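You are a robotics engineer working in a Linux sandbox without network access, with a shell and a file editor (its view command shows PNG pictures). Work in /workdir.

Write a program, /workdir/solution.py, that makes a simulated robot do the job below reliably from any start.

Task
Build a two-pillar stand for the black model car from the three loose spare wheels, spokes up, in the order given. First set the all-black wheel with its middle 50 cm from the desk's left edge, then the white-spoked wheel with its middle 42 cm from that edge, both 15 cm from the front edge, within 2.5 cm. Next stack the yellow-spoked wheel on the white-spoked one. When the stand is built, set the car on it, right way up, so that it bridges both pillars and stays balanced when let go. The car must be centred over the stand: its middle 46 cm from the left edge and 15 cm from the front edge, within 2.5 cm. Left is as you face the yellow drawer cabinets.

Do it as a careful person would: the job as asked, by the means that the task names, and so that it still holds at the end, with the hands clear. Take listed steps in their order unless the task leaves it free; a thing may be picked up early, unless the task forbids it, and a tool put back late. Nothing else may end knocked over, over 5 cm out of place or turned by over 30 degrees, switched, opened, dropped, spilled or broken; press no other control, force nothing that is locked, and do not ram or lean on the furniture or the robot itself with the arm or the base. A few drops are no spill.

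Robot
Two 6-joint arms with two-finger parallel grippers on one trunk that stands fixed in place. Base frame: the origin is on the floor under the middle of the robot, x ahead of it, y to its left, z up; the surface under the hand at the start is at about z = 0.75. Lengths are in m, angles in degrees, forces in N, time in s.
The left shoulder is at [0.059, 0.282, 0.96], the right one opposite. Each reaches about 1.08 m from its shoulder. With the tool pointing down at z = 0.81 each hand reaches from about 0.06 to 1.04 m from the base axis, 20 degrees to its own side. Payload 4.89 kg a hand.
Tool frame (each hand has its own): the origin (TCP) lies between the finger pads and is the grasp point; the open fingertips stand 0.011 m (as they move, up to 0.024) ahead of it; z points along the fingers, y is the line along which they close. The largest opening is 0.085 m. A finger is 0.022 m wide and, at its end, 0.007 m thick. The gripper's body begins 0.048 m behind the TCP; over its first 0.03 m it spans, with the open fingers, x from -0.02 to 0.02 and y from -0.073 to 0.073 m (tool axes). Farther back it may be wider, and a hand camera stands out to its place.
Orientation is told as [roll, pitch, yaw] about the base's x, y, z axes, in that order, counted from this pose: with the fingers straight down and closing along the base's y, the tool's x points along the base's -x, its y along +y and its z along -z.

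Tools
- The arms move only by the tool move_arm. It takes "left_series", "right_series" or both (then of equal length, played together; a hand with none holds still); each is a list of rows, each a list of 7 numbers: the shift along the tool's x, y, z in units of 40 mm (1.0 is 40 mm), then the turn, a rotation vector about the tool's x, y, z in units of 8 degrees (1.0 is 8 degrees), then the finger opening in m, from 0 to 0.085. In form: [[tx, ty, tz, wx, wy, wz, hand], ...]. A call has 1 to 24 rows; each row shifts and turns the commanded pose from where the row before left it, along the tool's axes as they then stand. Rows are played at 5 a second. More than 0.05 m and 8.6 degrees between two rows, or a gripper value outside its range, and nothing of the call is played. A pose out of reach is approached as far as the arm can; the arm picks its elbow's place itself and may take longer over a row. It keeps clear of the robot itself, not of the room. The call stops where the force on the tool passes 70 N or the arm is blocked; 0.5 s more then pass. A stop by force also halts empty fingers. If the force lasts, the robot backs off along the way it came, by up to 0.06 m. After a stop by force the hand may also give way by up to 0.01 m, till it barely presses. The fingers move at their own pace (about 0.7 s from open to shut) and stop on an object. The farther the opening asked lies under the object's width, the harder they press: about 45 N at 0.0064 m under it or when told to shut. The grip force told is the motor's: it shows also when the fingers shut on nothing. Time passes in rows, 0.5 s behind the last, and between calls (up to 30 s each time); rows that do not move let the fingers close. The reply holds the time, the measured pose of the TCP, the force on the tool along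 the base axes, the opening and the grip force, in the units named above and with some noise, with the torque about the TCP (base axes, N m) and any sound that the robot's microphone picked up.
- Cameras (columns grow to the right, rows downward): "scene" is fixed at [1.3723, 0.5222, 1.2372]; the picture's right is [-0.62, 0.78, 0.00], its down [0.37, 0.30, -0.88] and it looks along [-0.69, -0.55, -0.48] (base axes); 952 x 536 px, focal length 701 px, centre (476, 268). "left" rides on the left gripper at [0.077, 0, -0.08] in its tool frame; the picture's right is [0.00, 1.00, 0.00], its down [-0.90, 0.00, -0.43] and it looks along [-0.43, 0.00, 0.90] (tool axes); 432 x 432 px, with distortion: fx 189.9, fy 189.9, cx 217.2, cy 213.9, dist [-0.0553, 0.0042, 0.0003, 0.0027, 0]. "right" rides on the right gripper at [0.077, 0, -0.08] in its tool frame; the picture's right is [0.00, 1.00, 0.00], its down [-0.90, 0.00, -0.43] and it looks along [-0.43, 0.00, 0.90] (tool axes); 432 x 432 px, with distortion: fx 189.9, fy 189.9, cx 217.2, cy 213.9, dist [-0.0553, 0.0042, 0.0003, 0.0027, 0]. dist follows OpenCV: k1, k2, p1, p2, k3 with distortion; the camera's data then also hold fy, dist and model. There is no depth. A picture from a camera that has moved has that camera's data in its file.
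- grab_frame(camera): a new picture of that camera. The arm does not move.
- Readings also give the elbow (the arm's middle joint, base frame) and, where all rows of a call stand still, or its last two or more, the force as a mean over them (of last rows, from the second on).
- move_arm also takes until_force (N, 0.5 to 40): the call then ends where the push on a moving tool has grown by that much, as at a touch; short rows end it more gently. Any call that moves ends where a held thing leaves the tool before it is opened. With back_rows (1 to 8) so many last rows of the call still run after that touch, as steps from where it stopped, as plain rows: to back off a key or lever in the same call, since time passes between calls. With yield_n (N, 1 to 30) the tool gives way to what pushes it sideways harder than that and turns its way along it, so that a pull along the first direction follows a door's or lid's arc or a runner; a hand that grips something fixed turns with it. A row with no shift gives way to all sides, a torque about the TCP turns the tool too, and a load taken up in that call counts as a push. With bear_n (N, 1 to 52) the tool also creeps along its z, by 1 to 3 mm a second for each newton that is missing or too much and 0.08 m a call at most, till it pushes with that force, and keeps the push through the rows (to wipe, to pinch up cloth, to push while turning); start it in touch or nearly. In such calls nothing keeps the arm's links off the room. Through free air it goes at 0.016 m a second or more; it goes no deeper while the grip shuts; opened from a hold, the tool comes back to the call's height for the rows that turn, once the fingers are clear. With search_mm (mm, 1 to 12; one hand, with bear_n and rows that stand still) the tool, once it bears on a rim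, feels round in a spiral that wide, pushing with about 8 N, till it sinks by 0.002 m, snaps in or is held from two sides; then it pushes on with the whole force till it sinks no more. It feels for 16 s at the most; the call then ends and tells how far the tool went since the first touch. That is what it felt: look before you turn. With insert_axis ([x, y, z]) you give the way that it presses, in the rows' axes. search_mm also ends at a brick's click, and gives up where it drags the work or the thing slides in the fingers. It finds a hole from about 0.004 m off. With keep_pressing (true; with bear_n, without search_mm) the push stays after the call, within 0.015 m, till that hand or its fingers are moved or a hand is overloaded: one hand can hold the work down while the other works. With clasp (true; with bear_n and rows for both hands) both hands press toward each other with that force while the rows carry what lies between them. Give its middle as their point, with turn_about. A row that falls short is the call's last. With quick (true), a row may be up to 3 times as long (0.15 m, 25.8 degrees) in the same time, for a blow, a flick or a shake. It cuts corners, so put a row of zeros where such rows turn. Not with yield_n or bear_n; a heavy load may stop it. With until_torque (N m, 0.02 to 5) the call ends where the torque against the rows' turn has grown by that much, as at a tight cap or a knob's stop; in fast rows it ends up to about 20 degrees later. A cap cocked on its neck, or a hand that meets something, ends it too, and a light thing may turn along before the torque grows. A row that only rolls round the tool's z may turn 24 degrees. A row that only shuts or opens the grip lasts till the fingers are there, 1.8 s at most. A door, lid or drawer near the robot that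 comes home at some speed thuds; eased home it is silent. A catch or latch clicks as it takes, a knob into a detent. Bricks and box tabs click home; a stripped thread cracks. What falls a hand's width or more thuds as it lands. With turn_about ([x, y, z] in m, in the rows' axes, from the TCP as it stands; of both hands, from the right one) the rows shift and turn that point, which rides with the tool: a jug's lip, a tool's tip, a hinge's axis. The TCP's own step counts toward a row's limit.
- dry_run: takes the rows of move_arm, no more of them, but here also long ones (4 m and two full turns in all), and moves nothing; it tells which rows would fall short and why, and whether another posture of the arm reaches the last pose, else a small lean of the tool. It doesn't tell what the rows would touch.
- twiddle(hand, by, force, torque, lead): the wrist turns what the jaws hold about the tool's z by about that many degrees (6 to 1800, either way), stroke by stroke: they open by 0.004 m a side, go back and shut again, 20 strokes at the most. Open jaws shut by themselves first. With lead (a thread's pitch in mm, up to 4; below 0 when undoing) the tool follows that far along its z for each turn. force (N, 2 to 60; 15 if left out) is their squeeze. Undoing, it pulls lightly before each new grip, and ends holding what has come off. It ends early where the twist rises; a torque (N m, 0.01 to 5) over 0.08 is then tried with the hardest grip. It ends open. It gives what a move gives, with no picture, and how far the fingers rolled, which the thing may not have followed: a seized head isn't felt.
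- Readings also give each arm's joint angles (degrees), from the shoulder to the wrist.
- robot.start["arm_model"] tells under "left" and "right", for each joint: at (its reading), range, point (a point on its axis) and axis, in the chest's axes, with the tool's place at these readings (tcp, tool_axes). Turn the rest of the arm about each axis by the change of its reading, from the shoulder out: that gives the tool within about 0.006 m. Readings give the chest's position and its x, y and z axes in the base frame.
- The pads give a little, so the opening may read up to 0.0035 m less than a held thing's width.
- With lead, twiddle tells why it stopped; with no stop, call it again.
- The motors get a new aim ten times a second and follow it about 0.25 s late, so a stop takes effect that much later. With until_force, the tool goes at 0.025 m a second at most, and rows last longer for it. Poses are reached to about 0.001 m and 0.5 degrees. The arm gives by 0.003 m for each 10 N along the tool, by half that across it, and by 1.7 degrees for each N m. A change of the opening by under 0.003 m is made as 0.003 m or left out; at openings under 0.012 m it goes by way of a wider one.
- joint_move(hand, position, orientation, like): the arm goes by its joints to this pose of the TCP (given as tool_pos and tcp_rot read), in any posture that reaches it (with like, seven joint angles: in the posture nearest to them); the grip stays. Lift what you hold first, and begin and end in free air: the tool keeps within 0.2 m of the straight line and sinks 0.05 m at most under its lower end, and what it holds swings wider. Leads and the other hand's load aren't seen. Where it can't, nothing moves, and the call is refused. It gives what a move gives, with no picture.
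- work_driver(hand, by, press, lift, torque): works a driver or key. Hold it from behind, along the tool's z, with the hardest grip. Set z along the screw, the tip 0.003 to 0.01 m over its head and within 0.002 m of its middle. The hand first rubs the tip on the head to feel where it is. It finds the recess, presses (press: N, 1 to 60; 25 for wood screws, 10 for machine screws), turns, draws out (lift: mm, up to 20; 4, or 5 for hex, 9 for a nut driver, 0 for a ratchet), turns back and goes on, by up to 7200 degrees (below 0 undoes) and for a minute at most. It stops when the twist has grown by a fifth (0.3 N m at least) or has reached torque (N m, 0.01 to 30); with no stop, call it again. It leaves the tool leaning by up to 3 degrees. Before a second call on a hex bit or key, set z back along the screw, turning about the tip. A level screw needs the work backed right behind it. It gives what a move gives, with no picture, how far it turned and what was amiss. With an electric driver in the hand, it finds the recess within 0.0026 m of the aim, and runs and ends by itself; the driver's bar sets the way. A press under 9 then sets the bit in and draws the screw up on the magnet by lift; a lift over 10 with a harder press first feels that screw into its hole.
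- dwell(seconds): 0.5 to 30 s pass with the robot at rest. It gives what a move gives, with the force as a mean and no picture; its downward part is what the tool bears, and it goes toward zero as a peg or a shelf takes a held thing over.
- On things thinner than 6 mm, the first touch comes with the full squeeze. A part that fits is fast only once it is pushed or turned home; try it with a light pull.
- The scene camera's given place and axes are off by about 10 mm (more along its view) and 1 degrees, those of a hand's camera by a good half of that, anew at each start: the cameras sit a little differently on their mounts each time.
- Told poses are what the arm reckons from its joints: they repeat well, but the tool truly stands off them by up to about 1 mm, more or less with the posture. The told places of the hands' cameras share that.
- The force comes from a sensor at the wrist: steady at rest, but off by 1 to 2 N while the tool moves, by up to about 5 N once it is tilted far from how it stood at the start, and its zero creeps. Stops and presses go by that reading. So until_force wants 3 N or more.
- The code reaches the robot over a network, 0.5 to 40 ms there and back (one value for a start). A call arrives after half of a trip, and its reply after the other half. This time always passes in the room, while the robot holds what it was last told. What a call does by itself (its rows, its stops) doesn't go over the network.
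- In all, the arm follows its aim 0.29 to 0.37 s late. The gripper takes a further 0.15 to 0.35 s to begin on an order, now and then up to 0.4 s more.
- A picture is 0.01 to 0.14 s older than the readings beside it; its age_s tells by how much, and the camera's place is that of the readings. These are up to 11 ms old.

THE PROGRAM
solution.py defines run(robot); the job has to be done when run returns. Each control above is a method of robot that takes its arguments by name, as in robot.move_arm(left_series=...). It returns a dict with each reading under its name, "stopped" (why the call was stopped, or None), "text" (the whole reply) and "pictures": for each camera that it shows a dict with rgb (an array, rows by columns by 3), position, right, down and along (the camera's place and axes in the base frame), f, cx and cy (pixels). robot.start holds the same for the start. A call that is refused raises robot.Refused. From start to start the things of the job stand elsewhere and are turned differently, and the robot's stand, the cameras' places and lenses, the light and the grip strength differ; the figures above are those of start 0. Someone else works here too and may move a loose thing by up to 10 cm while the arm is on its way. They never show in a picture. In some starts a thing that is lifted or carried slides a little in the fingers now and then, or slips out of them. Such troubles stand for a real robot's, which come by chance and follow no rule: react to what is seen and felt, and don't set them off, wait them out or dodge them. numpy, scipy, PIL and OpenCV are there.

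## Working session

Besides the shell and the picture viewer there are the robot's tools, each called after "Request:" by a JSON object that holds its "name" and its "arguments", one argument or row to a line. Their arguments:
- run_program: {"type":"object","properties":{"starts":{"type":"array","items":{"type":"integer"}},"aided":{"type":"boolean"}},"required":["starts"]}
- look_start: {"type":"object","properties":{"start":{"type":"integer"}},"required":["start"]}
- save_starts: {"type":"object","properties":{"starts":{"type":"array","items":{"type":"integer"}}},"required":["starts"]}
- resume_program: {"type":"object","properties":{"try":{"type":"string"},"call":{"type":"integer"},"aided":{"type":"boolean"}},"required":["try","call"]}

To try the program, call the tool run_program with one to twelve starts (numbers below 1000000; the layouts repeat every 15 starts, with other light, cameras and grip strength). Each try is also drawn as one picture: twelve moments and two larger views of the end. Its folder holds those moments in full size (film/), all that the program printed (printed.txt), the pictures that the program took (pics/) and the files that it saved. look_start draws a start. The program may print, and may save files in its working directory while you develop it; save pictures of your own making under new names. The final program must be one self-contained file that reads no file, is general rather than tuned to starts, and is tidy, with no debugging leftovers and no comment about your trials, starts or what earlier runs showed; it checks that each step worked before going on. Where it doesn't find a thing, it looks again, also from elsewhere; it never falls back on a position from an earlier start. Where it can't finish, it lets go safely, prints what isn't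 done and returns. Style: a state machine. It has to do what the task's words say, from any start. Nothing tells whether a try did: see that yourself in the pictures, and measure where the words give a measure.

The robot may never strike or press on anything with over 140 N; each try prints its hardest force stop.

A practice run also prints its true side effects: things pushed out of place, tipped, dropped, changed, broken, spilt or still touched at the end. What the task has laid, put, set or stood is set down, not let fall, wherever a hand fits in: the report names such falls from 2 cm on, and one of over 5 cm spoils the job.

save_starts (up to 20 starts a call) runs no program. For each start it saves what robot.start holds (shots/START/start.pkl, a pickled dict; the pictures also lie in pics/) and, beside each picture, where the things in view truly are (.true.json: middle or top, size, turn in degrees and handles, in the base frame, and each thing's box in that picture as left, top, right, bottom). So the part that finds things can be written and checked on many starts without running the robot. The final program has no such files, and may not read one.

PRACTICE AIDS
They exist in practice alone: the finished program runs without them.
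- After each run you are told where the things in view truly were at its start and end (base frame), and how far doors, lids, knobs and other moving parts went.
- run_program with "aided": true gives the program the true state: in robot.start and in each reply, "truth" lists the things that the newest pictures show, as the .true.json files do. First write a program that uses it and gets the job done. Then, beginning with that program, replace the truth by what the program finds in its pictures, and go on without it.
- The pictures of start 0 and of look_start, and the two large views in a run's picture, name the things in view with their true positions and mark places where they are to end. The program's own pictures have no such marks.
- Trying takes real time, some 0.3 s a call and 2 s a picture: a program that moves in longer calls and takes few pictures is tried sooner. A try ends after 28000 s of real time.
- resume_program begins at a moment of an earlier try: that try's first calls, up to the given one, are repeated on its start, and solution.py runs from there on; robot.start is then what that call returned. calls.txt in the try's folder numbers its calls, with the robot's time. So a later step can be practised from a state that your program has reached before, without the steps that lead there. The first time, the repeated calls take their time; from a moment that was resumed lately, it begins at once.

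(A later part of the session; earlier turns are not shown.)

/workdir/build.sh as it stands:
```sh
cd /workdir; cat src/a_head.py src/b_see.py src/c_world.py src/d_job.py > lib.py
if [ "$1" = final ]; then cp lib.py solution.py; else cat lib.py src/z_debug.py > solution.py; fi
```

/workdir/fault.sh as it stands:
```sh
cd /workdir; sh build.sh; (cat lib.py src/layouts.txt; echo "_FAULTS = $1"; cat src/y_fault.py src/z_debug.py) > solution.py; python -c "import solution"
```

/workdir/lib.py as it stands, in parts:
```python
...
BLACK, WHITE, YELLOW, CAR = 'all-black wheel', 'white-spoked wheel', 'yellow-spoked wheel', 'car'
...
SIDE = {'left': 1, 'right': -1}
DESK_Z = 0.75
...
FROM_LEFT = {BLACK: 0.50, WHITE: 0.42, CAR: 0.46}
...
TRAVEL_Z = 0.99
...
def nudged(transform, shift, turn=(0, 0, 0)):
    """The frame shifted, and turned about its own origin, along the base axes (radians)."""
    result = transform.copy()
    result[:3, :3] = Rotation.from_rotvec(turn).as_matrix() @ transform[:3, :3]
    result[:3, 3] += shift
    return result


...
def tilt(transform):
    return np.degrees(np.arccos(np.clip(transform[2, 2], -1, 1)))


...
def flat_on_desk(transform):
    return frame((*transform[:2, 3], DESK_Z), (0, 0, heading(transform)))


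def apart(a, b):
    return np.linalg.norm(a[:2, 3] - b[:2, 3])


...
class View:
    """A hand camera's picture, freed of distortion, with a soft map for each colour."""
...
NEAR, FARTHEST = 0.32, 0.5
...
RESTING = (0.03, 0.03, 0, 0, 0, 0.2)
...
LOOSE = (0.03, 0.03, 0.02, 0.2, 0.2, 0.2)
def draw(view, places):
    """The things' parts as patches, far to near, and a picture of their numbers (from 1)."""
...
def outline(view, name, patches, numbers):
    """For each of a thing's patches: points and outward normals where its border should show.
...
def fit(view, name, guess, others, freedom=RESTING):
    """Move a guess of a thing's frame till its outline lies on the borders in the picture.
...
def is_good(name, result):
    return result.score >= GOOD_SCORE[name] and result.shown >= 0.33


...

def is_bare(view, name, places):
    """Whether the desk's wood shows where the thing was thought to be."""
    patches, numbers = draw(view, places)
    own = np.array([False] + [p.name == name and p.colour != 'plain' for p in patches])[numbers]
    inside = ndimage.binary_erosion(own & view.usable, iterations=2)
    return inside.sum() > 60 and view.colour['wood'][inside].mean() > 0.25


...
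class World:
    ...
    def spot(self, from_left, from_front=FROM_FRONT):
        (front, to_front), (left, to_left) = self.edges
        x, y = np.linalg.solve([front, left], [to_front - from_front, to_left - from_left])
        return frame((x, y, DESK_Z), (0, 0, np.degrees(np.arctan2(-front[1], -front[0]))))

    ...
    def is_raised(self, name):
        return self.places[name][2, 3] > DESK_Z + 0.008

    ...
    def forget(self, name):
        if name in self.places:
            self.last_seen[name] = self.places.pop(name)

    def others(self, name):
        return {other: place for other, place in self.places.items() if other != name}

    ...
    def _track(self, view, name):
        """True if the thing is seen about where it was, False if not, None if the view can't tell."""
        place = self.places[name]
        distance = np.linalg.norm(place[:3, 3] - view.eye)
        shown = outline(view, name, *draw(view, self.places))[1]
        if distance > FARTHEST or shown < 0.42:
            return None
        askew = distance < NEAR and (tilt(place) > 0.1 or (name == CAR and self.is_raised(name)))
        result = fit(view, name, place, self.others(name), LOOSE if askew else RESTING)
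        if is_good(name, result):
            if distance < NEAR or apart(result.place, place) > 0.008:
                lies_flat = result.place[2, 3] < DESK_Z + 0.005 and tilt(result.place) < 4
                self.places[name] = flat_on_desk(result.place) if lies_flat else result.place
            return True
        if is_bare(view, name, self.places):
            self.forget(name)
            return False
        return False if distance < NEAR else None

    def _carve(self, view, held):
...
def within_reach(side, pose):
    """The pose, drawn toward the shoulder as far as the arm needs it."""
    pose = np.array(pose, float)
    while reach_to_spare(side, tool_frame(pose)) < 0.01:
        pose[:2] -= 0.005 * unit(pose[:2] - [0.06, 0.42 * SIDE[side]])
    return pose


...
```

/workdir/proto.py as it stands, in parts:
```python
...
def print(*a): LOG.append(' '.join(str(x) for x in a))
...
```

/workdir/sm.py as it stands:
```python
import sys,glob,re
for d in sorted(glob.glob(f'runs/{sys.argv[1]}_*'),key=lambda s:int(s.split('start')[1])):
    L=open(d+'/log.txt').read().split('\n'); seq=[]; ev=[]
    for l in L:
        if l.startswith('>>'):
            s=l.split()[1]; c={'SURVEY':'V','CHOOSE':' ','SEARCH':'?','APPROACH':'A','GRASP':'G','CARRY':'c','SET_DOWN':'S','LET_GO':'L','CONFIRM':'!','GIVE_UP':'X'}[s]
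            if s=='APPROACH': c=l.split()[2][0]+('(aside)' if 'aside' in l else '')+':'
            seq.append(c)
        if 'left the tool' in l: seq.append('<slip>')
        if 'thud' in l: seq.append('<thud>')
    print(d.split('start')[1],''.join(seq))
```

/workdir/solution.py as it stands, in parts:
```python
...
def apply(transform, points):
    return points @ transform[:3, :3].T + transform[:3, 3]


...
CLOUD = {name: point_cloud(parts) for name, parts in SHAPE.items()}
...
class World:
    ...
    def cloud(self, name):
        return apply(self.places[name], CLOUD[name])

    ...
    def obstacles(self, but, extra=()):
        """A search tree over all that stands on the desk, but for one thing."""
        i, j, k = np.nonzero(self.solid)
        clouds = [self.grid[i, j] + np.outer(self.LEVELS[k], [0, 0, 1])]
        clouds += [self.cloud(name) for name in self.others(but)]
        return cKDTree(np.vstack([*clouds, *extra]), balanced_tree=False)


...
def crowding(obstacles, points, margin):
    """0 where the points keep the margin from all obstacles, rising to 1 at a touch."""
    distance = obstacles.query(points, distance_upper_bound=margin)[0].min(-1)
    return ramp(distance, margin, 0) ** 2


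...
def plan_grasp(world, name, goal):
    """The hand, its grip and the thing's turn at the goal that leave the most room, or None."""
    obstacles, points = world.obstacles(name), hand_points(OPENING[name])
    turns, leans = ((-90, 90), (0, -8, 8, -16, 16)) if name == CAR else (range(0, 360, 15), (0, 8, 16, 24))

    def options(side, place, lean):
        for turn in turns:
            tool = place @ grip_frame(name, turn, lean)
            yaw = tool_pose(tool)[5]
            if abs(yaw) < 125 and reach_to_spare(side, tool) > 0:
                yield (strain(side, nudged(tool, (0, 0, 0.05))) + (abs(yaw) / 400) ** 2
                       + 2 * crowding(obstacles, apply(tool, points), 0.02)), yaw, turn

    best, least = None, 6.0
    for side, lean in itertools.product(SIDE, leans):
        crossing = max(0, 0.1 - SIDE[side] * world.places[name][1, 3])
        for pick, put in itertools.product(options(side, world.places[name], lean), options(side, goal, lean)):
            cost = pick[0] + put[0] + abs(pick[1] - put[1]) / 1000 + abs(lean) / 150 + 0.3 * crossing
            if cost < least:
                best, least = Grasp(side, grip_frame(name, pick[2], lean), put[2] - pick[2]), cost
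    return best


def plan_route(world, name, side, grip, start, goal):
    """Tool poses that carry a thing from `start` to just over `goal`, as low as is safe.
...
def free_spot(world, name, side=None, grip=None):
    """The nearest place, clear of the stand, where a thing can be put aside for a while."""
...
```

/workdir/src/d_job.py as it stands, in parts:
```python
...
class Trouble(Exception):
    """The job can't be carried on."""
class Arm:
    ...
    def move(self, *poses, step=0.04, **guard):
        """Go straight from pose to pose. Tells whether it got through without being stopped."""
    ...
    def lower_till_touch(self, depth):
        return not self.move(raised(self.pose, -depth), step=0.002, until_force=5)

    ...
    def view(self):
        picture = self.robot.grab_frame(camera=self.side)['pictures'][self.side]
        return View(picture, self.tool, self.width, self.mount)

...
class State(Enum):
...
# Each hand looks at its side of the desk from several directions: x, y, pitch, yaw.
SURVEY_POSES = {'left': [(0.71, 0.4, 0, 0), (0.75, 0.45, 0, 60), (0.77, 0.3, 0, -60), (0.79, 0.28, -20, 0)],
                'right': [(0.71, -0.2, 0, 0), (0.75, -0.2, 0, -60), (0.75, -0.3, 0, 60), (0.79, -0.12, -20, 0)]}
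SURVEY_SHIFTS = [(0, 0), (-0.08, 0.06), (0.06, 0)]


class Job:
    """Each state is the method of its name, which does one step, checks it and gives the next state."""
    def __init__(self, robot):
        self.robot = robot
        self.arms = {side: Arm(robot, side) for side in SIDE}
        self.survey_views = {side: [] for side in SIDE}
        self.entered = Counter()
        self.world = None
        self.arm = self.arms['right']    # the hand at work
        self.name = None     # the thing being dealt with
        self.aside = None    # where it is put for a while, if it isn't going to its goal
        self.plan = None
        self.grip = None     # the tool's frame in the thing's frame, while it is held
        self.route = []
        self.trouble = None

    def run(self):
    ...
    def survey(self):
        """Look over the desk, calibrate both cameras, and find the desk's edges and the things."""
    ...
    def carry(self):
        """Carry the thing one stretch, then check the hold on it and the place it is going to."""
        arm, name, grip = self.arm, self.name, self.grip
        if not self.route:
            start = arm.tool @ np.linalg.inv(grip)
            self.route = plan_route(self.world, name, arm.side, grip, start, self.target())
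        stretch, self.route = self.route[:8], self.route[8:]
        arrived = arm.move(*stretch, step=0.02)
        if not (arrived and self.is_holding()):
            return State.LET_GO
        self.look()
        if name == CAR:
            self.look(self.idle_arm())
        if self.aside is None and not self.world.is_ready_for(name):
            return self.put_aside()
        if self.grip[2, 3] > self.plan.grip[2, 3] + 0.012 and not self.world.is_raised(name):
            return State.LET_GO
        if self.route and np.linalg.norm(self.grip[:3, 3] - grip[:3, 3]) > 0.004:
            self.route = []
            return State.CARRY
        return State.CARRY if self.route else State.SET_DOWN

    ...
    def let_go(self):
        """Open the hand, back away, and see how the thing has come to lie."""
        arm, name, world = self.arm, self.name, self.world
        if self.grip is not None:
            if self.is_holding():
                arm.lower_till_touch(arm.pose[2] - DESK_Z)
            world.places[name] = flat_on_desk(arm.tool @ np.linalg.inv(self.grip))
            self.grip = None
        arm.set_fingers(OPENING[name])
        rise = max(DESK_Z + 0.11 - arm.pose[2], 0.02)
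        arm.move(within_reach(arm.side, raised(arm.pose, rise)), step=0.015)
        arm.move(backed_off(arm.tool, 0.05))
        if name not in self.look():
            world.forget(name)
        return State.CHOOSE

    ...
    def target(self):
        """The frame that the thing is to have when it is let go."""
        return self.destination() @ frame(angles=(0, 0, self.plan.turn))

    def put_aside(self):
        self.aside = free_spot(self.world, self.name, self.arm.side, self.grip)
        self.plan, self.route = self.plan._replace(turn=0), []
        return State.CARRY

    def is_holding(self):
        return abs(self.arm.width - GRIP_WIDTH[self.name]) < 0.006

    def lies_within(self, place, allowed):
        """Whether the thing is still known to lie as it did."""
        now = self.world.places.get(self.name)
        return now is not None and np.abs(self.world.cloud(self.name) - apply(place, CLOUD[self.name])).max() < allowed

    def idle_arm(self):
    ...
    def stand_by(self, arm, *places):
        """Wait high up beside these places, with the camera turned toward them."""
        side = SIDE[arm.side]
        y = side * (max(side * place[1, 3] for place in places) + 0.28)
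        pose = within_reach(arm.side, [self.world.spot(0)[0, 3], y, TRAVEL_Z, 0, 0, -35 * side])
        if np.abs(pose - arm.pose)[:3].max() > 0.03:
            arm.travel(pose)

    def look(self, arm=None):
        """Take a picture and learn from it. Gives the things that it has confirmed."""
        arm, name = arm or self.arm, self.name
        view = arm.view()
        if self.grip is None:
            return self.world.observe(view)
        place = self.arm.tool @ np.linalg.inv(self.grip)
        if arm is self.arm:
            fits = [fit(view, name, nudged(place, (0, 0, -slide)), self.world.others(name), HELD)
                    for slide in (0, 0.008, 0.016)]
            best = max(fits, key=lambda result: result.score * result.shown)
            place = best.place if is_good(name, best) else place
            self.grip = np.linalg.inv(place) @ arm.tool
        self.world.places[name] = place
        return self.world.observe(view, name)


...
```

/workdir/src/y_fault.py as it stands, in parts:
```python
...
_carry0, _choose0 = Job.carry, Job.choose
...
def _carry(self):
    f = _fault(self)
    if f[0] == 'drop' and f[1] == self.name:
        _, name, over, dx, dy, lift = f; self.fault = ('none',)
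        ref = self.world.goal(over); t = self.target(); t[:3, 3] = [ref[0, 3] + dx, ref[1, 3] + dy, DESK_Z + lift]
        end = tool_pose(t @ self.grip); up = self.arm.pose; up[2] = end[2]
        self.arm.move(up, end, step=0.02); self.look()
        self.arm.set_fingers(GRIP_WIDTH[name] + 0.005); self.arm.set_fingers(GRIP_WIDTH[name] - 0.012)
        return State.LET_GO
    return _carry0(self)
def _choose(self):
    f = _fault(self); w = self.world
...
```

```bash
cd /workdir && cat > t14.py <<'EOF'
import pickle,sys,cv2,glob,numpy as np
from multiprocessing import Pool
from lib import *
def share(v,n,B):
    patches,numbers=draw(v,B)
    own=np.array([False]+[q.name==n and q.colour!='plain' for q in patches])[numbers]
    inside=ndimage.binary_erosion(own&v.usable,iterations=2)
    return v.colour['wood'][inside].sum()/(inside.sum()+60)
def one(d):
    L=pickle.load(open(d+'/log.pkl','rb')); P=L['pics']
    idx=[i for i,p in enumerate(P) if p.get('held')==CAR]
    i=idx[1]; p=P[i]
    v=View(p['pic'],p['tool'],p['width'],p['mount']); B=p['before']; s=f'{d[14:]:>3} {p["side"][0]}'
    for n in (BLACK,YELLOW):
        dist=np.linalg.norm(B[n][:3,3]-v.eye); sh=outline(v,n,*draw(v,B))[1]
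        f=fit(v,n,B[n],{k:x for k,x in B.items() if k!=n})
        sw=[]
        for a in np.radians([0,90,180,270]):
            B2=dict(B)
            for m in ([BLACK] if n==BLACK else [WHITE,YELLOW]): B2[m]=nudged(B[m],(.025*np.cos(a),.025*np.sin(a),0))
            sw.append(max(share(v,m,B2) for m in ([BLACK] if n==BLACK else [WHITE,YELLOW])))
        s+=f' | {n[0]} d{dist:.2f} sh{sh:.2f} sc{f.score:.2f} e{apart(f.place,B[n])*1e3:.0f} '+' '.join(f'{x:.1f}' for x in sw)
    return s
if __name__=='__main__':
    ds=[d for d in sorted(glob.glob('runs/00[5-7]_*')) if glob.glob(d+'/log.pkl')]
    with Pool(2) as P: print('\n'.join(P.map(one,ds)))
EOF
python t14.py
```

```text
105 l | a d0.50 sh0.37 sc0.00 e0 0.1 0.1 0.6 0.1 | y d0.43 sh0.51 sc0.84 e3 0.1 0.5 0.6 0.1
106 l | a d0.50 sh0.37 sc0.00 e0 0.1 0.1 0.6 0.1 | y d0.43 sh0.53 sc0.67 e1 0.3 0.5 0.6 0.1
110 l | a d0.51 sh0.29 sc0.00 e0 0.0 0.1 0.7 0.1 | y d0.44 sh0.55 sc0.88 e1 0.4 0.5 0.6 0.1
107 l | a d0.49 sh0.20 sc0.00 e0 0.0 0.2 0.7 0.0 | y d0.42 sh0.28 sc0.92 e2 0.0 0.3 0.6 0.1
108 l | a d0.50 sh0.29 sc0.00 e0 0.0 0.2 0.7 0.1 | y d0.43 sh0.55 sc0.67 e2 0.3 0.5 0.6 0.1
109 l | a d0.50 sh0.24 sc0.00 e0 0.0 0.1 0.7 0.0 | y d0.43 sh0.40 sc0.95 e2 0.0 0.4 0.6 0.1
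111 l | a d0.48 sh0.33 sc0.00 e0 0.0 0.1 0.7 0.1 | y d0.41 sh0.52 sc0.90 e2 0.1 0.5 0.6 0.1
112 l | a d0.49 sh0.50 sc0.87 e1 0.3 0.1 0.6 0.1 | y d0.42 sh0.65 sc0.86 e2 0.4 0.5 0.6 0.2
113 l | a d0.48 sh0.39 sc1.00 e2 0.0 0.0 0.6 0.2 | y d0.41 sh0.28 sc0.86 e1 0.0 0.6 0.6 0.1
114 l | a d0.49 sh0.45 sc1.00 e1 0.2 0.1 0.6 0.1 | y d0.42 sh0.58 sc0.80 e1 0.2 0.5 0.6 0.2
115 l | a d0.49 sh0.60 sc0.82 e2 0.2 0.1 0.6 0.2 | y d0.41 sh0.41 sc0.88 e2 0.0 0.5 0.6 0.1
116 l | a d0.49 sh0.48 sc0.86 e1 0.3 0.1 0.6 0.2 | y d0.43 sh0.49 sc0.81 e1 0.1 0.5 0.6 0.2
117 l | a d0.49 sh0.53 sc0.69 e3 0.4 0.2 0.7 0.2 | y d0.42 sh0.50 sc0.74 e2 0.1 0.6 0.6 0.2
118 l | a d0.49 sh0.50 sc0.93 e1 0.3 0.1 0.6 0.1 | y d0.42 sh0.48 sc0.90 e2 0.1 0.5 0.6 0.1
119 l | a d0.49 sh0.70 sc1.00 e2 0.4 0.1 0.6 0.3 | y d0.41 sh0.40 sc0.95 e2 0.0 0.5 0.5 0.1
 10 l | a d0.49 sh0.24 sc0.00 e0 0.0 0.3 0.7 0.0 | y d0.42 sh0.37 sc0.87 e2 0.0 0.4 0.6 0.2
  4 l | a d0.49 sh0.31 sc0.00 e0 0.0 0.1 0.7 0.1 | y d0.42 sh0.56 sc0.90 e1 0.2 0.4 0.6 0.2
  6 l | a d0.49 sh0.74 sc0.86 e1 0.4 0.1 0.6 0.3 | y d0.42 sh0.38 sc0.83 e1 0.1 0.6 0.6 0.1
  7 l | a d0.49 sh0.45 sc0.83 e3 0.3 0.1 0.6 0.1 | y d0.42 sh0.53 sc0.76 e1 0.1 0.5 0.6 0.2
  8 l | a d0.50 sh0.24 sc0.00 e0 0.0 0.1 0.7 0.0 | y d0.43 sh0.40 sc0.71 e0 0.0 0.4 0.6 0.1
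```

```bash
cd /workdir && cp -r src src_v8 && python - <<'EOF'
import re
def sub(path, old, new):
    s=open(path).read(); assert s.count(old)==1,(path,old); open(path,'w').write(s.replace(old,new))
sub('src/b_see.py','''def is_bare(view, name, places):
    """Whether the desk's wood shows where the thing was thought to be."""''','''def bareness(view, name, places):
    """How much of the desk's wood shows where the thing was thought to be, from 0 to 1."""''')
sub('src/b_see.py','''    return inside.sum() > 60 and view.colour['wood'][inside].mean() > 0.25''','''    return view.colour['wood'][inside].sum() / (inside.sum() + 60)''')
sub('src/c_world.py','''        shown = outline(view, name, *draw(view, self.places))[1]
        if distance > FARTHEST or shown < 0.42:
            return None
        askew = distance < NEAR and (tilt(place) > 0.1 or (name == CAR and self.is_raised(name)))
        result = fit(view, name, place, self.others(name), LOOSE if askew else RESTING)
        if is_good(name, result):
            if distance < NEAR or apart(result.place, place) > 0.008:
                lies_flat = result.place[2, 3] < DESK_Z + 0.005 and tilt(result.place) < 4
                self.places[name] = flat_on_desk(result.place) if lies_flat else result.place
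            return True
        if is_bare(view, name, self.places):
            self.forget(name)
            return False
        return False if distance < NEAR else None
''','''        if distance > FARTHEST:
            return None
        in_view = outline(view, name, *draw(view, self.places))[1] >= 0.42
        if in_view:
            askew = distance < NEAR and (tilt(place) > 0.1 or (name == CAR and self.is_raised(name)))
            result = fit(view, name, place, self.others(name), LOOSE if askew else RESTING)
            if is_good(name, result):
                if distance < NEAR or apart(result.place, place) > 0.008:
                    lies_flat = result.place[2, 3] < DESK_Z + 0.005 and tilt(result.place) < 4
                    self.places[name] = flat_on_desk(result.place) if lies_flat else result.place
                return True
        if bareness(view, name, self.places) > (0.22 if in_view else 0.45):
            self.forget(name)
            return False
        return False if in_view and distance < NEAR else None
''')
sub('src/d_job.py','''        """Wait high up beside these places, with the camera turned toward them."""
        side = SIDE[arm.side]
        y = side * (max(side * place[1, 3] for place in places) + 0.28)
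        pose = within_reach(arm.side, [self.world.spot(0)[0, 3], y, TRAVEL_Z, 0, 0, -35 * side])
''','''        """Wait high over the desk's front edge, to the side of these places and in sight of them."""
        side = SIDE[arm.side]
        x = self.world.spot(FROM_LEFT[CAR], 0.04)[0, 3]
        y = side * (max(side * place[1, 3] for place in places) + 0.27)
        pose = within_reach(arm.side, [x, y, TRAVEL_Z, 0, 0, -10 * side])
''')
s=open('src/y_fault.py').read()
s=s.replace("    return _carry0(self)\n","    if f[0] == 'trouble' and f[1] == self.name and self.entered[State.CARRY, self.name] == f[2]:\n        self.fault = ('none',); raise Trouble('of a staged fault')\n    return _carry0(self)\n",1)
open('src/y_fault.py','w').write(s)
EOF
grep -n is_bare src/* ; sh fault.sh "{7:('move',BLACK,BLACK,0.0,-0.03,[BLACK,WHITE,YELLOW],True), 9:('move',BLACK,BLACK,0.03,0.0,[BLACK,WHITE,YELLOW],True), 1:('trouble',CAR,2), 2:('trouble',YELLOW,2), 3:('move',CAR,CAR,0.0,0.3,[BLACK,WHITE,YELLOW],False)}" && echo ok
```

```text
ok
```

Request:
{"name": "run_program", "arguments": {
  "starts": [142,144,136,137,138],
  "aided": true
}}

```text
start 142: the program ran to its end; ended at 261 s after 196 calls; force stops 0; side effects: none; picture: runs/009_start142/film.png
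truly, at the start (base frame, m): black wheel middle [0.721, -0.103, 0.767], turned -2.0 degrees; desk front strip top [0.705, -0.35, 0.75], turned -90.0 degrees; white spoked wheel middle [0.836, -0.063, 0.76], turned -5.0 degrees; yellow spoked wheel middle [0.83, 0.251, 0.76], turned -87.0 degrees; model car chassis middle [0.752, -0.342, 0.782], turned 0.0 degrees; rear left car wheel middle [0.703, -0.261, 0.773], turned to 0.0 degrees (shut 0.0, open 360.0); front left car wheel middle [0.703, -0.409, 0.773], turned to 0.0 degrees (shut 0.0, open 360.0); rear right car wheel middle [0.801, -0.261, 0.773], turned to 0.0 degrees (shut 0.0, open 360.0); sealed label carton middle [0.75, 0.407, 0.765], turned -90.0 degrees; front right car wheel middle [0.801, -0.409, 0.773], turned to 0.0 degrees (shut 0.0, open 360.0); receiver middle [0.891, -0.217, 0.757], turned -78.0 degrees; bind plug middle [0.908, -0.214, 0.767], turned -78.0 degrees; steering servo middle [0.903, -0.256, 0.757], turned -68.0 degrees; green pack plug middle [0.888, 0.23, 0.753], turned 4.0 degrees
truly, at the end (base frame, m): black wheel middle [0.721, 0.099, 0.767], turned -5.0 degrees; desk front strip top [0.705, -0.35, 0.75], turned -90.0 degrees; white spoked wheel middle [0.719, 0.178, 0.76], turned -4.0 degrees; yellow spoked wheel middle [0.719, 0.179, 0.78], turned -87.0 degrees; model car chassis middle [0.72, 0.13, 0.811], turned 0.0 degrees; sealed label carton middle [0.75, 0.407, 0.765], turned -90.0 degrees; rear left car wheel middle [0.67, 0.211, 0.808], turned to -63.3 degrees (shut 0.0, open 360.0); front left car wheel middle [0.671, 0.064, 0.797], turned to -50.7 degrees (shut 0.0, open 360.0); rear right car wheel middle [0.768, 0.211, 0.808], turned to -33.2 degrees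 (shut 0.0, open 360.0); front right car wheel middle [0.769, 0.064, 0.797], turned to -42.6 degrees (shut 0.0, open 360.0); bind plug middle [0.908, -0.214, 0.767], turned -78.0 degrees; receiver middle [0.891, -0.217, 0.757], turned -78.0 degrees; steering servo middle [0.903, -0.256, 0.757], turned -68.0 degrees; servo lead middle [0.927, -0.234, 0.761]; green pack plug middle [0.888, 0.23, 0.753], turned 4.0 degrees; throttle lead middle [0.947, -0.205, 0.775]
truly, parts that move: rear left car wheel turns from 0 (shut) to 360 (open) degrees: 0 at the start, -63.4 to 0 on the way, -63.3 at the end; front left car wheel turns from 0 (shut) to 360 (open) degrees: 0 at the start, -50.7 to 0 on the way, -50.7 at the end; rear right car wheel turns from 0 (shut) to 360 (open) degrees: 0 at the start, -33.2 to 0.5 on the way, -33.2 at the end; front right car wheel turns from 0 (shut) to 360 (open) degrees: 0 at the start, -42.6 to 1 on the way, -42.6 at the end; charge current dial turns from -60 (shut) to 60 (open) degrees: -0 at the start, -0 to -0 on the way, -0 at the end; charger start key slides from 0 (shut) to 2 (open) mm: -0 at the start, -0 to -0 on the way, -0 at the end; throttle trigger turns from 0 (shut) to 22 (open) degrees: 0 at the start, 0 to 0 on the way, 0 at the end; steering wheel turns from 0 (shut) to 35 (open) degrees: -0 at the start, -0 to -0 on the way, -0 at the end
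FAULT ('move', 'all-black wheel', 'all-black wheel', 0.0, -0.03, ['all-black wheel', 'white-spoked wheel', 'yellow-spoked wheel'], True)
Done: the stand is built and the car rests on it.
agra2 aset1 wgra2 wset1 ygra1 yset1 cgra3 cset2

start 144: the program ran to its end; ended at 263 s after 192 calls; force stops 0; side effects: none; picture: runs/009_start144/film.png
truly, at the start (base frame, m): black wheel middle [0.727, -0.061, 0.767], turned -82.0 degrees; desk front strip top [0.655, -0.3, 0.75], turned -90.0 degrees; white spoked wheel middle [0.825, -0.02, 0.76], turned -90.0 degrees; yellow spoked wheel middle [0.842, 0.363, 0.76], turned -104.0 degrees; model car chassis middle [0.774, -0.308, 0.782], turned 0.0 degrees; rear left car wheel middle [0.725, -0.227, 0.773], turned to 0.0 degrees (shut 0.0, open 360.0); rear right car wheel middle [0.823, -0.227, 0.773], turned to 0.0 degrees (shut 0.0, open 360.0); front left car wheel middle [0.725, -0.375, 0.773], turned to 0.0 degrees (shut 0.0, open 360.0); sealed label carton middle [0.725, 0.457, 0.765], turned -90.0 degrees; receiver middle [0.841, -0.167, 0.757], turned -78.0 degrees; bind loop middle [0.876, -0.162, 0.783]; steering trim knob middle [0.889, -0.338, 0.929], turned to -0.0 degrees (shut -120.0, open 120.0); steering servo middle [0.853, -0.206, 0.757], turned -68.0 degrees; steering rate knob middle [0.877, -0.357, 0.919], turned to -0.0 degrees (shut -120.0, open 120.0); brake knob middle [0.866, -0.376, 0.909], turned to -0.0 degrees (shut -120.0, open 120.0); servo lead middle [0.877, -0.184, 0.761]
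truly, at the end (base frame, m): black wheel middle [0.669, 0.147, 0.767], turned -86.0 degrees; desk front strip top [0.655, -0.3, 0.75], turned -90.0 degrees; white spoked wheel middle [0.67, 0.227, 0.76], turned -90.0 degrees; yellow spoked wheel middle [0.67, 0.227, 0.78], turned -104.0 degrees; model car chassis middle [0.668, 0.179, 0.811], turned 0.0 degrees; rear left car wheel middle [0.619, 0.261, 0.807], turned to -2.6 degrees (shut 0.0, open 360.0); sealed label carton middle [0.725, 0.457, 0.765], turned -90.0 degrees; front left car wheel middle [0.619, 0.113, 0.797], turned to 0.2 degrees (shut 0.0, open 360.0); rear right car wheel middle [0.717, 0.261, 0.808], turned to -3.5 degrees (shut 0.0, open 360.0); front right car wheel middle [0.717, 0.113, 0.798], turned to 3.4 degrees (shut 0.0, open 360.0); bind plug middle [0.858, -0.164, 0.767], turned -78.0 degrees; receiver middle [0.841, -0.167, 0.757], turned -78.0 degrees; servo plug middle [0.859, -0.171, 0.767], turned -78.0 degrees; bind loop middle [0.876, -0.162, 0.783]; steering servo middle [0.853, -0.206, 0.757], turned -68.0 degrees; servo lead middle [0.877, -0.184, 0.761]
truly, parts that move: rear left car wheel turns from 0 (shut) to 360 (open) degrees: 0 at the start, -2.6 to 0 on the way, -2.6 at the end; rear right car wheel turns from 0 (shut) to 360 (open) degrees: 0 at the start, -3.7 to 0 on the way, -3.5 at the end; front left car wheel turns from 0 (shut) to 360 (open) degrees: 0 at the start, -0.2 to 0.3 on the way, 0.2 at the end; steering trim knob turns from -120 (shut) to 120 (open) degrees: -0 at the start, -0 to -0 on the way, -0 at the end; steering rate knob turns from -120 (shut) to 120 (open) degrees: -0 at the start, -0 to -0 on the way, -0 at the end; brake knob turns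 from -120 (shut) to 120 (open) degrees: -0 at the start, -0 to -0 on the way, -0 at the end; charge current dial turns from -60 (shut) to 60 (open) degrees: -0 at the start, -0 to -0 on the way, -0 at the end; charger start key slides from 0 (shut) to 2 (open) mm: -0 at the start, -0 to -0 on the way, -0 at the end
FAULT ('move', 'all-black wheel', 'all-black wheel', 0.03, 0.0, ['all-black wheel', 'white-spoked wheel', 'yellow-spoked wheel'], True)
Done: the stand is built and the car rests on it.
agra2 aset2 wgra1 wset1 ygra1 yset1 cgra2 cset2 asea1

start 136: the program ran to its end; ended at 144 s after 109 calls; force stops 0; side effects: none; picture: runs/009_start136/film.png
truly, at the start (base frame, m): black wheel middle [0.749, -0.082, 0.767], turned -126.0 degrees; desk front strip top [0.705, -0.35, 0.75], turned -90.0 degrees; white spoked wheel middle [0.878, -0.07, 0.76], turned -90.0 degrees; yellow spoked wheel middle [0.872, 0.303, 0.76], turned 38.0 degrees; model car chassis middle [0.781, -0.304, 0.782], turned 0.0 degrees; sealed label carton middle [0.778, 0.407, 0.765], turned -90.0 degrees; green pack plug middle [0.888, 0.23, 0.753], turned 4.0 degrees; rear left car wheel middle [0.732, -0.223, 0.773], turned to 0.0 degrees (shut 0.0, open 360.0); green pack lead middle [0.885, 0.175, 0.753]; gold pack plug middle [0.943, 0.23, 0.753], turned 4.0 degrees; front left car wheel middle [0.732, -0.371, 0.773], turned to 0.0 degrees (shut 0.0, open 360.0); gold pack lead middle [0.94, 0.175, 0.753]; rear right car wheel middle [0.83, -0.223, 0.773], turned to 0.0 degrees (shut 0.0, open 360.0); green label pack middle [0.885, 0.08, 0.758], turned -90.0 degrees; charge current dial middle [1.069, 0.318, 0.806], turned to -0.0 degrees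 (shut -60.0, open 60.0); charger start key middle [1.069, 0.273, 0.8], slid to -0.0 (shut 0.0, open 0.002)
truly, at the end (base frame, m): black wheel middle [0.72, 0.1, 0.767], turned -126.0 degrees; desk front strip top [0.705, -0.35, 0.75], turned -90.0 degrees; white spoked wheel middle [0.72, 0.18, 0.76], turned -90.0 degrees; yellow spoked wheel middle [0.72, 0.18, 0.78], turned 36.0 degrees; model car chassis middle [0.768, -0.208, 0.782], turned 0.0 degrees; front right car wheel middle [0.817, -0.275, 0.773], turned to 2.1 degrees (shut 0.0, open 360.0); front left car wheel middle [0.719, -0.275, 0.773], turned to -0.9 degrees (shut 0.0, open 360.0); rear right car wheel middle [0.817, -0.127, 0.773], turned to -1.8 degrees (shut 0.0, open 360.0); rear left car wheel middle [0.719, -0.127, 0.773], turned to -0.9 degrees (shut 0.0, open 360.0); bind loop middle [0.926, -0.212, 0.783]; bind plug middle [0.908, -0.214, 0.767], turned -78.0 degrees; receiver middle [0.891, -0.217, 0.757], turned -78.0 degrees; steering servo middle [0.903, -0.256, 0.757], turned -68.0 degrees; throttle lead middle [0.947, -0.205, 0.775]; throttle trigger middle [0.969, -0.357, 0.871], turned to 0.0 degrees (shut 0.0, open 22.0); servo lead middle [0.927, -0.234, 0.761]
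truly, parts that move: rear left car wheel turns from 0 (shut) to 360 (open) degrees: 0 at the start, -0.9 to 0 on the way, -0.9 at the end; front left car wheel turns from 0 (shut) to 360 (open) degrees: 0 at the start, -1.1 to 0 on the way, -0.9 at the end; rear right car wheel turns from 0 (shut) to 360 (open) degrees: 0 at the start, -1.8 to 0 on the way, -1.8 at the end; charge current dial turns from -60 (shut) to 60 (open) degrees: -0 at the start, -0 to -0 on the way, -0 at the end; charger start key slides from 0 (shut) to 2 (open) mm: -0 at the start, -0 to -0 on the way, -0 at the end; front right car wheel turns from 0 (shut) to 360 (open) degrees: 0 at the start, 0 to 2.1 on the way, 2.1 at the end; throttle trigger turns from 0 (shut) to 22 (open) degrees: 0 at the start, 0 to 0 on the way, 0 at the end; steering trim knob turns from -120 (shut) to 120 (open) degrees: -0 at the start, -0 to -0 on the way, -0 at the end
FAULT ('trouble', 'car', 2)
Not done, as of a staged fault. Not in place: car.
agra1 aset1 wgra1 wset1 ygra2 yset1 cgra1

start 137: the program ran to its end; ended at 121 s after 91 calls; force stops 0; side effects: tyre tipped; picture: runs/009_start137/film.png
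truly, at the start (base frame, m): black wheel middle [0.644, -0.034, 0.767], turned 85.0 degrees; desk front strip top [0.655, -0.3, 0.75], turned -90.0 degrees; white spoked wheel middle [0.773, -0.017, 0.76], turned 150.0 degrees; yellow spoked wheel middle [0.752, 0.163, 0.76], turned -99.0 degrees; model car chassis middle [0.691, -0.298, 0.782], turned 0.0 degrees; sealed label carton middle [0.66, 0.457, 0.765], turned -90.0 degrees; green pack plug middle [0.838, 0.28, 0.753], turned 4.0 degrees; green pack lead middle [0.834, 0.225, 0.753]; gold pack plug middle [0.893, 0.28, 0.753], turned 4.0 degrees; gold pack lead middle [0.889, 0.225, 0.753]; green label pack middle [0.835, 0.13, 0.758], turned -90.0 degrees; rear left car wheel middle [0.642, -0.217, 0.773], turned to 0.0 degrees (shut 0.0, open 360.0); gold label pack middle [0.89, 0.13, 0.758], turned -90.0 degrees; charge current dial middle [1.019, 0.368, 0.806], turned to -0.0 degrees (shut -60.0, open 60.0); charger start key middle [1.019, 0.323, 0.8], slid to -0.0 (shut 0.0, open 0.002); rear right car wheel middle [0.74, -0.217, 0.773], turned to 0.0 degrees (shut 0.0, open 360.0)
truly, at the end (base frame, m): black wheel middle [0.669, 0.15, 0.767], turned 85.0 degrees; desk front strip top [0.655, -0.3, 0.75], turned -90.0 degrees; white spoked wheel middle [0.67, 0.231, 0.76], turned 151.0 degrees; yellow spoked wheel middle [0.701, 0.218, 0.773], turned -101.0 degrees; model car chassis middle [0.691, -0.298, 0.782], turned 0.0 degrees; rear left car wheel middle [0.642, -0.217, 0.773], turned to 0.0 degrees (shut 0.0, open 360.0); green pack lead middle [0.834, 0.225, 0.753]; green pack plug middle [0.838, 0.28, 0.753], turned 4.0 degrees; green label pack middle [0.835, 0.13, 0.758],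 turned -90.0 degrees; rear right car wheel middle [0.74, -0.217, 0.773], turned to 0.0 degrees (shut 0.0, open 360.0); gold pack lead middle [0.889, 0.225, 0.753]; gold pack plug middle [0.893, 0.28, 0.753], turned 4.0 degrees; gold label pack middle [0.89, 0.13, 0.758], turned -90.0 degrees; sealed label carton middle [0.66, 0.457, 0.765], turned -90.0 degrees; front left car wheel middle [0.642, -0.365, 0.773], turned to 0.0 degrees (shut 0.0, open 360.0); bind plug middle [0.858, -0.163, 0.767], turned -78.0 degrees
truly, parts that move: rear left car wheel turns from 0 (shut) to 360 (open) degrees: 0 at the start, 0 to 0 on the way, 0 at the end; charge current dial turns from -60 (shut) to 60 (open) degrees: -0 at the start, -0 to -0 on the way, -0 at the end; charger start key slides from 0 (shut) to 2 (open) mm: -0 at the start, -0 to -0 on the way, -0 at the end; rear right car wheel turns from 0 (shut) to 360 (open) degrees: 0 at the start, 0 to 0 on the way, 0 at the end; front left car wheel turns from 0 (shut) to 360 (open) degrees: 0 at the start, 0 to 0 on the way, 0 at the end; load test key slides from 0 (shut) to 2 (open) mm: -0 at the start, -0 to -0 on the way, -0 at the end; steering trim knob turns from -120 (shut) to 120 (open) degrees: -0 at the start, -0 to -0 on the way, -0 at the end; steering rate knob turns from -120 (shut) to 120 (open) degrees: -0 at the start, -0 to -0 on the way, -0 at the end
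FAULT ('trouble', 'yellow-spoked wheel', 2)
Not done, as of a staged fault. Not in place: yellow-spoked wheel, car.
agra1 aset1 wgra2 wset1 ygra1

start 138: the program ran to its end; ended at 244 s after 184 calls; force stops 0; side effects: none; picture: runs/009_start138/film.png
truly, at the start (base frame, m): black wheel middle [0.7, -0.147, 0.767], turned 28.0 degrees; desk front strip top [0.705, -0.4, 0.75], turned -90.0 degrees; white spoked wheel middle [0.823, -0.103, 0.76], turned -174.0 degrees; yellow spoked wheel middle [0.808, 0.219, 0.76], turned 89.0 degrees; model car chassis middle [0.731, -0.328, 0.782], turned 0.0 degrees; front left car wheel middle [0.682, -0.395, 0.773], turned to 0.0 degrees (shut 0.0, open 360.0); rear left car wheel middle [0.682, -0.247, 0.773], turned to 0.0 degrees (shut 0.0, open 360.0); front right car wheel middle [0.78, -0.395, 0.773], turned to 0.0 degrees (shut 0.0, open 360.0); rear right car wheel middle [0.78, -0.247, 0.773], turned to 0.0 degrees (shut 0.0, open 360.0); sealed label carton middle [0.729, 0.357, 0.765], turned -90.0 degrees; brake knob middle [0.916, -0.476, 0.909], turned to -0.0 degrees (shut -120.0, open 120.0); steering rate knob middle [0.927, -0.457, 0.919], turned to -0.0 degrees (shut -120.0, open 120.0); steering trim knob middle [0.939, -0.438, 0.929], turned to -0.0 degrees (shut -120.0, open 120.0); throttle rate knob middle [0.944, -0.467, 0.919], turned to -0.0 degrees (shut -120.0, open 120.0); throttle trim knob middle [0.955, -0.448, 0.929], turned to -0.0 degrees (shut -120.0, open 120.0); steering servo middle [0.903, -0.306, 0.757], turned -68.0 degrees
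truly, at the end (base frame, m): black wheel middle [0.72, 0.05, 0.767], turned 28.0 degrees; desk front strip top [0.705, -0.4, 0.75], turned -90.0 degrees; white spoked wheel middle [0.718, 0.131, 0.76], turned -175.0 degrees; yellow spoked wheel middle [0.719, 0.131, 0.78], turned 89.0 degrees; model car chassis middle [0.72, 0.081, 0.811], turned 1.0 degrees; sealed label carton middle [0.729, 0.357, 0.765], turned -90.0 degrees; rear left car wheel middle [0.669, 0.162, 0.808], turned to -1.6 degrees (shut 0.0, open 360.0); front left car wheel middle [0.673, 0.014, 0.797], turned to 0.3 degrees (shut 0.0, open 360.0); rear right car wheel middle [0.767, 0.164, 0.807], turned to -4.9 degrees (shut 0.0, open 360.0); front right car wheel middle [0.771, 0.016, 0.797], turned to 3.3 degrees (shut 0.0, open 360.0); bind plug middle [0.908, -0.264, 0.767], turned -78.0 degrees; receiver middle [0.891, -0.267, 0.757], turned -78.0 degrees; bind loop middle [0.926, -0.262, 0.783]; steering servo middle [0.903, -0.306, 0.757], turned -68.0 degrees; servo lead middle [0.927, -0.284, 0.761]; throttle lead middle [0.947, -0.255, 0.775]
truly, parts that move: front left car wheel turns from 0 (shut) to 360 (open) degrees: 0 at the start, -0.4 to 0.6 on the way, 0.3 at the end; rear left car wheel turns from 0 (shut) to 360 (open) degrees: 0 at the start, -1.6 to 0 on the way, -1.6 at the end; front right car wheel turns from 0 (shut) to 360 (open) degrees: 0 at the start, 0 to 3.5 on the way, 3.3 at the end; rear right car wheel turns from 0 (shut) to 360 (open) degrees: 0 at the start, -4.9 to 0.1 on the way, -4.9 at the end; brake knob turns from -120 (shut) to 120 (open) degrees: -0 at the start, -0 to -0 on the way, -0 at the end; steering rate knob turns from -120 (shut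) to 120 (open) degrees: -0 at the start, -0 to -0 on the way, -0 at the end; steering trim knob turns from -120 (shut) to 120 (open) degrees: -0 at the start, -0 to -0 on the way, -0 at the end; throttle rate knob turns from -120 (shut) to 120 (open) degrees: -0 at the start, -0 to -0 on the way, -0 at the end
FAULT ('move', 'all-black wheel', 'all-black wheel', 0.0, -0.03, ['all-black wheel', 'white-spoked wheel', 'yellow-spoked wheel'], True)
Done: the stand is built and the car rests on it.
agra3 aset2 wgra1 wset1 ygra1 yset1 cgra2 cset2
```

```bash
cd /workdir && python sm.py 009; python - <<'EOF'
import re
for r in (142,138,144):
    L=open(f'runs/009_start{r}/log.txt').read().split('\n')
    k=next(i for i,l in enumerate(L) if l.startswith('>> APPROACH car'))
    print('=====',r); n=0
    for l in L[k:]:
        if l.startswith('>>') and 'CHOOSE' not in l: print(l[:40])
        elif ' see ' in l and ('cH' in l or n>0): print('  ',re.sub(r' t0| h-?\d+|0\.','',l.strip())[:120])
        if 'left the tool' in l: print('   SLIP')
        if l.startswith('>> APPROACH all') or l.startswith('>> SEARCH'): break
EOF
```

```text
136 V a:GccSL w:GcccSL y:GL y:GccSL c:GccXL
137 V a:GccSL w:GL w:GccccSL y:GccXL
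138 V a:GL a:GcccSL w:GcccSL y:GccSL a(aside):GcSLc:GccSL a:GcSL c:GcccSL !
142 V a:GccSL w:GL w:GccccSL y:GccSL a(aside):GcSLc:Gc<slip>L c:GccSL a:GcL c:GcccSL !
144 V a:GcccSL w:GcccSL y:GcccSL a(aside):GLa(aside):GccSLc:GccSL ? a:GcSL c:GccccSL !
===== 142
>> APPROACH car 
>> GRASP car 
>> CARRY car 
   SLIP
>> LET_GO car 
>> APPROACH car 
>> GRASP car 
>> CARRY car 
   see 54 a(717,099,750) w(717,177,750) y(717,178,770) cH(740,-165,768)
   see 55 w(717,177,750) y(717,178,770) cH(740,-165,768)
>> CARRY car aside(0.719,-0.161,0.750 t0
   see 56 w(717,177,750) y(717,178,770) cH(720,-161,771)
   see 57 w(717,177,750) y*(717,178,770) cH(720,-161,771)
>> SET_DOWN car aside(0.719,-0.161,0.750
   see 58 w(717,177,750) y(717,178,770) cH(720,-161,750 t1)
>> LET_GO car aside(0.719,-0.161,0.750 t
>> APPROACH all-b 
===== 138
>> APPROACH car 
>> GRASP car 
>> CARRY car 
   see 49 a(719,052,750) w(718,131,750) y(718,131,770) cH(727,-219,770 t1)
   see 50 a*(721,020,750) w(718,131,750) y*(718,131,770) cH(727,-219,770 t1)
>> CARRY car aside(0.719,-0.211,0.750 t0
   see 51 a(721,020,750) w(718,131,750) y(718,131,770) cH(719,-211,771)
   see 52 a(721,020,750) w(718,131,750) y*(718,131,770) cH(719,-211,771)
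>> SET_DOWN car aside(0.719,-0.211,0.750
   see 53 a(721,020,750) w(718,131,750) y(718,131,770) cH(719,-210,751)
>> LET_GO car aside(0.719,-0.211,0.750 t
>> APPROACH all-b 
===== 144
>> APPROACH car 
>> GRASP car 
>> CARRY car 
   see 50 a(669,150,750) w(669,227,750) y(669,227,770) cH(739,-205,769)
   see 51 w(669,227,750) y(669,227,770) cH(739,-205,769)
>> CARRY car aside(0.729,-0.202,0.750 t0
   see 52 w(669,227,750) y(669,227,770) cH(729,-202,770)
   see 53 w(669,227,750) y*(669,227,770) cH(729,-202,770)
>> SET_DOWN car aside(0.729,-0.202,0.750
   see 54 w(669,227,750) y(669,227,770) cH(729,-202,750)
>> LET_GO car aside(0.729,-0.202,0.750 t
>> SEARCH all-b 
```

```bash
cd /workdir && python - <<'EOF'
def sub(path, old, new):
    s=open(path).read(); assert s.count(old)==1,(path,old); open(path,'w').write(s.replace(old,new))
J='src/d_job.py'
sub(J,'''        if not self.route:
            start = arm.tool @ np.linalg.inv(grip)
            self.route = plan_route(self.world, name, arm.side, grip, start, self.target())
''','''        self.route = self.route or self.route_to(self.target())
''')
sub(J,'''        """Open the hand, back away, and see how the thing has come to lie."""
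        arm, name, world = self.arm, self.name, self.world
        if self.grip is not None:
            if self.is_holding():
                arm.lower_till_touch(arm.pose[2] - DESK_Z)
            world.places[name] = flat_on_desk(arm.tool @ np.linalg.inv(self.grip))
            self.grip = None
''','''        """Open the hand, back away, and see how the thing has come to lie.

        A thing that is still in the air is first lowered onto a bare part of the desk.
        """
        arm, name, world = self.arm, self.name, self.world
        if self.grip is not None:
            below = apply(flat_on_desk(self.held_place()), CLOUD[name])
            if self.is_holding() and crowding(world.obstacles(name), below, 0.006):
                arm.move(*self.route_to(free_spot(world, name, arm.side, self.grip)), step=0.02)
            if self.is_holding():
                arm.lower_till_touch(arm.pose[2] - DESK_Z)
            world.places[name], self.grip = flat_on_desk(self.held_place()), None
''')
sub(J,'''    def put_aside(self):
''','''    def held_place(self):
        return self.arm.tool @ np.linalg.inv(self.grip)

    def route_to(self, goal):
        return plan_route(self.world, self.name, self.arm.side, self.grip, self.held_place(), goal)

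    def put_aside(self):
''')
sub(J,'''        place = self.arm.tool @ np.linalg.inv(self.grip)
        if arm is self.arm:''','''        place = self.held_place()
        if arm is self.arm:''')
sub(J,'''        now = self.world.places.get(self.name)
        return now is not None and np.abs(self.world.cloud(self.name) - apply(place, CLOUD[self.name])).max() < allowed
''','''        if self.name not in self.world.places:
            return False
        return np.abs(self.world.cloud(self.name) - apply(place, CLOUD[self.name])).max() < allowed
''')
sub(J,'''        self.arm = self.arms['right']    # the hand at work
        self.name = None     # the thing being dealt with
        self.aside = None    # where it is put for a while, if it isn't going to its goal
        self.plan = None
        self.grip = None     # the tool's frame in the thing's frame, while it is held
        self.route = []
        self.trouble = None
''','''        self.arm = self.arms['right']  # the hand at work
        self.name = None               # the thing being dealt with
        self.aside = None              # where it is put for a while, if it isn't going to its goal
        self.plan = None               # how it is to be grasped
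        self.grip = None               # the tool's frame in the thing's frame, while it is held
        self.route = []                # the tool poses still to go through with it
        self.trouble = None            # why the job was given up
''')
sub(J,'''SURVEY_POSES = {'left': [(0.71, 0.4, 0, 0), (0.75, 0.45, 0, 60), (0.77, 0.3, 0, -60), (0.79, 0.28, -20, 0)],
                'right': [(0.71, -0.2, 0, 0), (0.75, -0.2, 0, -60), (0.75, -0.3, 0, 60), (0.79, -0.12, -20, 0)]}
SURVEY_SHIFTS''','''SURVEY_POSES = {
    'left': [(0.71, 0.4, 0, 0), (0.75, 0.45, 0, 60), (0.77, 0.3, 0, -60), (0.79, 0.28, -20, 0)],
    'right': [(0.71, -0.2, 0, 0), (0.75, -0.2, 0, -60), (0.75, -0.3, 0, 60), (0.79, -0.12, -20, 0)],
}
# How all these poses are shifted in x and y in each round of the survey.
SURVEY_SHIFTS''')
sub('src/c_world.py','''        for pick, put in itertools.product(options(side, world.places[name], lean), options(side, goal, lean)):
''','''        picks, puts = options(side, world.places[name], lean), options(side, goal, lean)
        for pick, put in itertools.product(picks, puts):
''')
EOF
sh build.sh final; awk 'length>110{print FILENAME": "FNR": "length}' solution.py; wc -l solution.py; python -m pyflakes solution.py 2>&1 | head; python -m pycodestyle --max-line-length=110 solution.py 2>&1 | head; grep -n -B3 -A1 '^# ------' solution.py | cat -A | grep -c '^[0-9]*-\$'; cat src/layouts.txt | cut -c1-700; grep -A12 "CARRY all-b *$" runs/009_start142/log.txt | tail -14 | cut -c1-170
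```

```text
1164 solution.py
python3.13: No module named pyflakes
python3.13: No module named pycodestyle
24
_LAYOUTS = {0: [0.818, -0.066, 0.917, 0.36], 1: [0.749, -0.082, 0.872, 0.303], 2: [0.644, -0.034, 0.752, 0.163], 4: [0.703, -0.05, 0.817, 0.232], 5: [0.746, -0.1, 0.811, 0.204], 6: [0.791, -0.089, 0.891, 0.274], 7: [0.721, -0.103, 0.83, 0.251], 8: [0.719, -0.05, 0.848, 0.329], 9: [0.727, -0.061, 0.842, 0.363], 10: [0.787, -0.138, 0.893, 0.276], 11: [0.738, -0.06, 0.865, 0.37], 12: [0.766, -0.159, 0.885, 0.215], 13: [0.705, -0.084, 0.822, 0.257], 14: [0.737, -0.081, 0.861, 0.328]}
--
>> CARRY all-b 
   mv l 4 [0.72, 0.098, 0.795, 0.1, 0.1, -44.6] w 0.0452 F [-0.4, 0.6, 0.0] t 215.3 
   see 64 aH(0.719,0.098,0.750 t0 h-0) w(0.717,0.177,0.750 t0 h0) y*(0.717,0.178,0.770 t0 h0) c(0.720,-0.161,0.750 t0 h-1)
<< LET_GO cpu 0.5
>> LET_GO all-b 
   mv l 23 [0.72, 0.098, 0.793, 0.1, 0.1, -44.6] w 0.0452 F [-0.2, 0.2, 0.7] t 216.8 stopped in row 4 (left hand): the force on the tool changed by as much as was asked; 
   mv l 1 [0.72, 0.098, 0.793, 0.1, 0.1, -44.6] w 0.07 F [-0.3, 0.1, 0.0] t 218.0 
   mv l 5 [0.72, 0.098, 0.859, 0.1, 0.1, -44.6] w 0.07 F [-0.5, 1.1, 0.1] t 219.7 
   mv l 2 [0.72, 0.098, 0.91, 0.1, 0.1, -44.6] w 0.07 F [0.1, 0.9, 0.3] t 220.8 
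   see 65 a*(0.719,0.098,0.750 t0 h-0) w(0.717,0.177,0.750 t0 h0) y*(0.717,0.177,0.770 t0 h0) c(0.720,-0.161,0.750 t0 h-1)
<< CHOOSE cpu 0.2
>> CHOOSE all-b 
<< APPROACH cpu 0.0
```

```bash
cd /workdir && sh fault.sh "{1:('trouble',CAR,4), 2:('trouble',YELLOW,2)}" && echo ok
```

```text
ok
```

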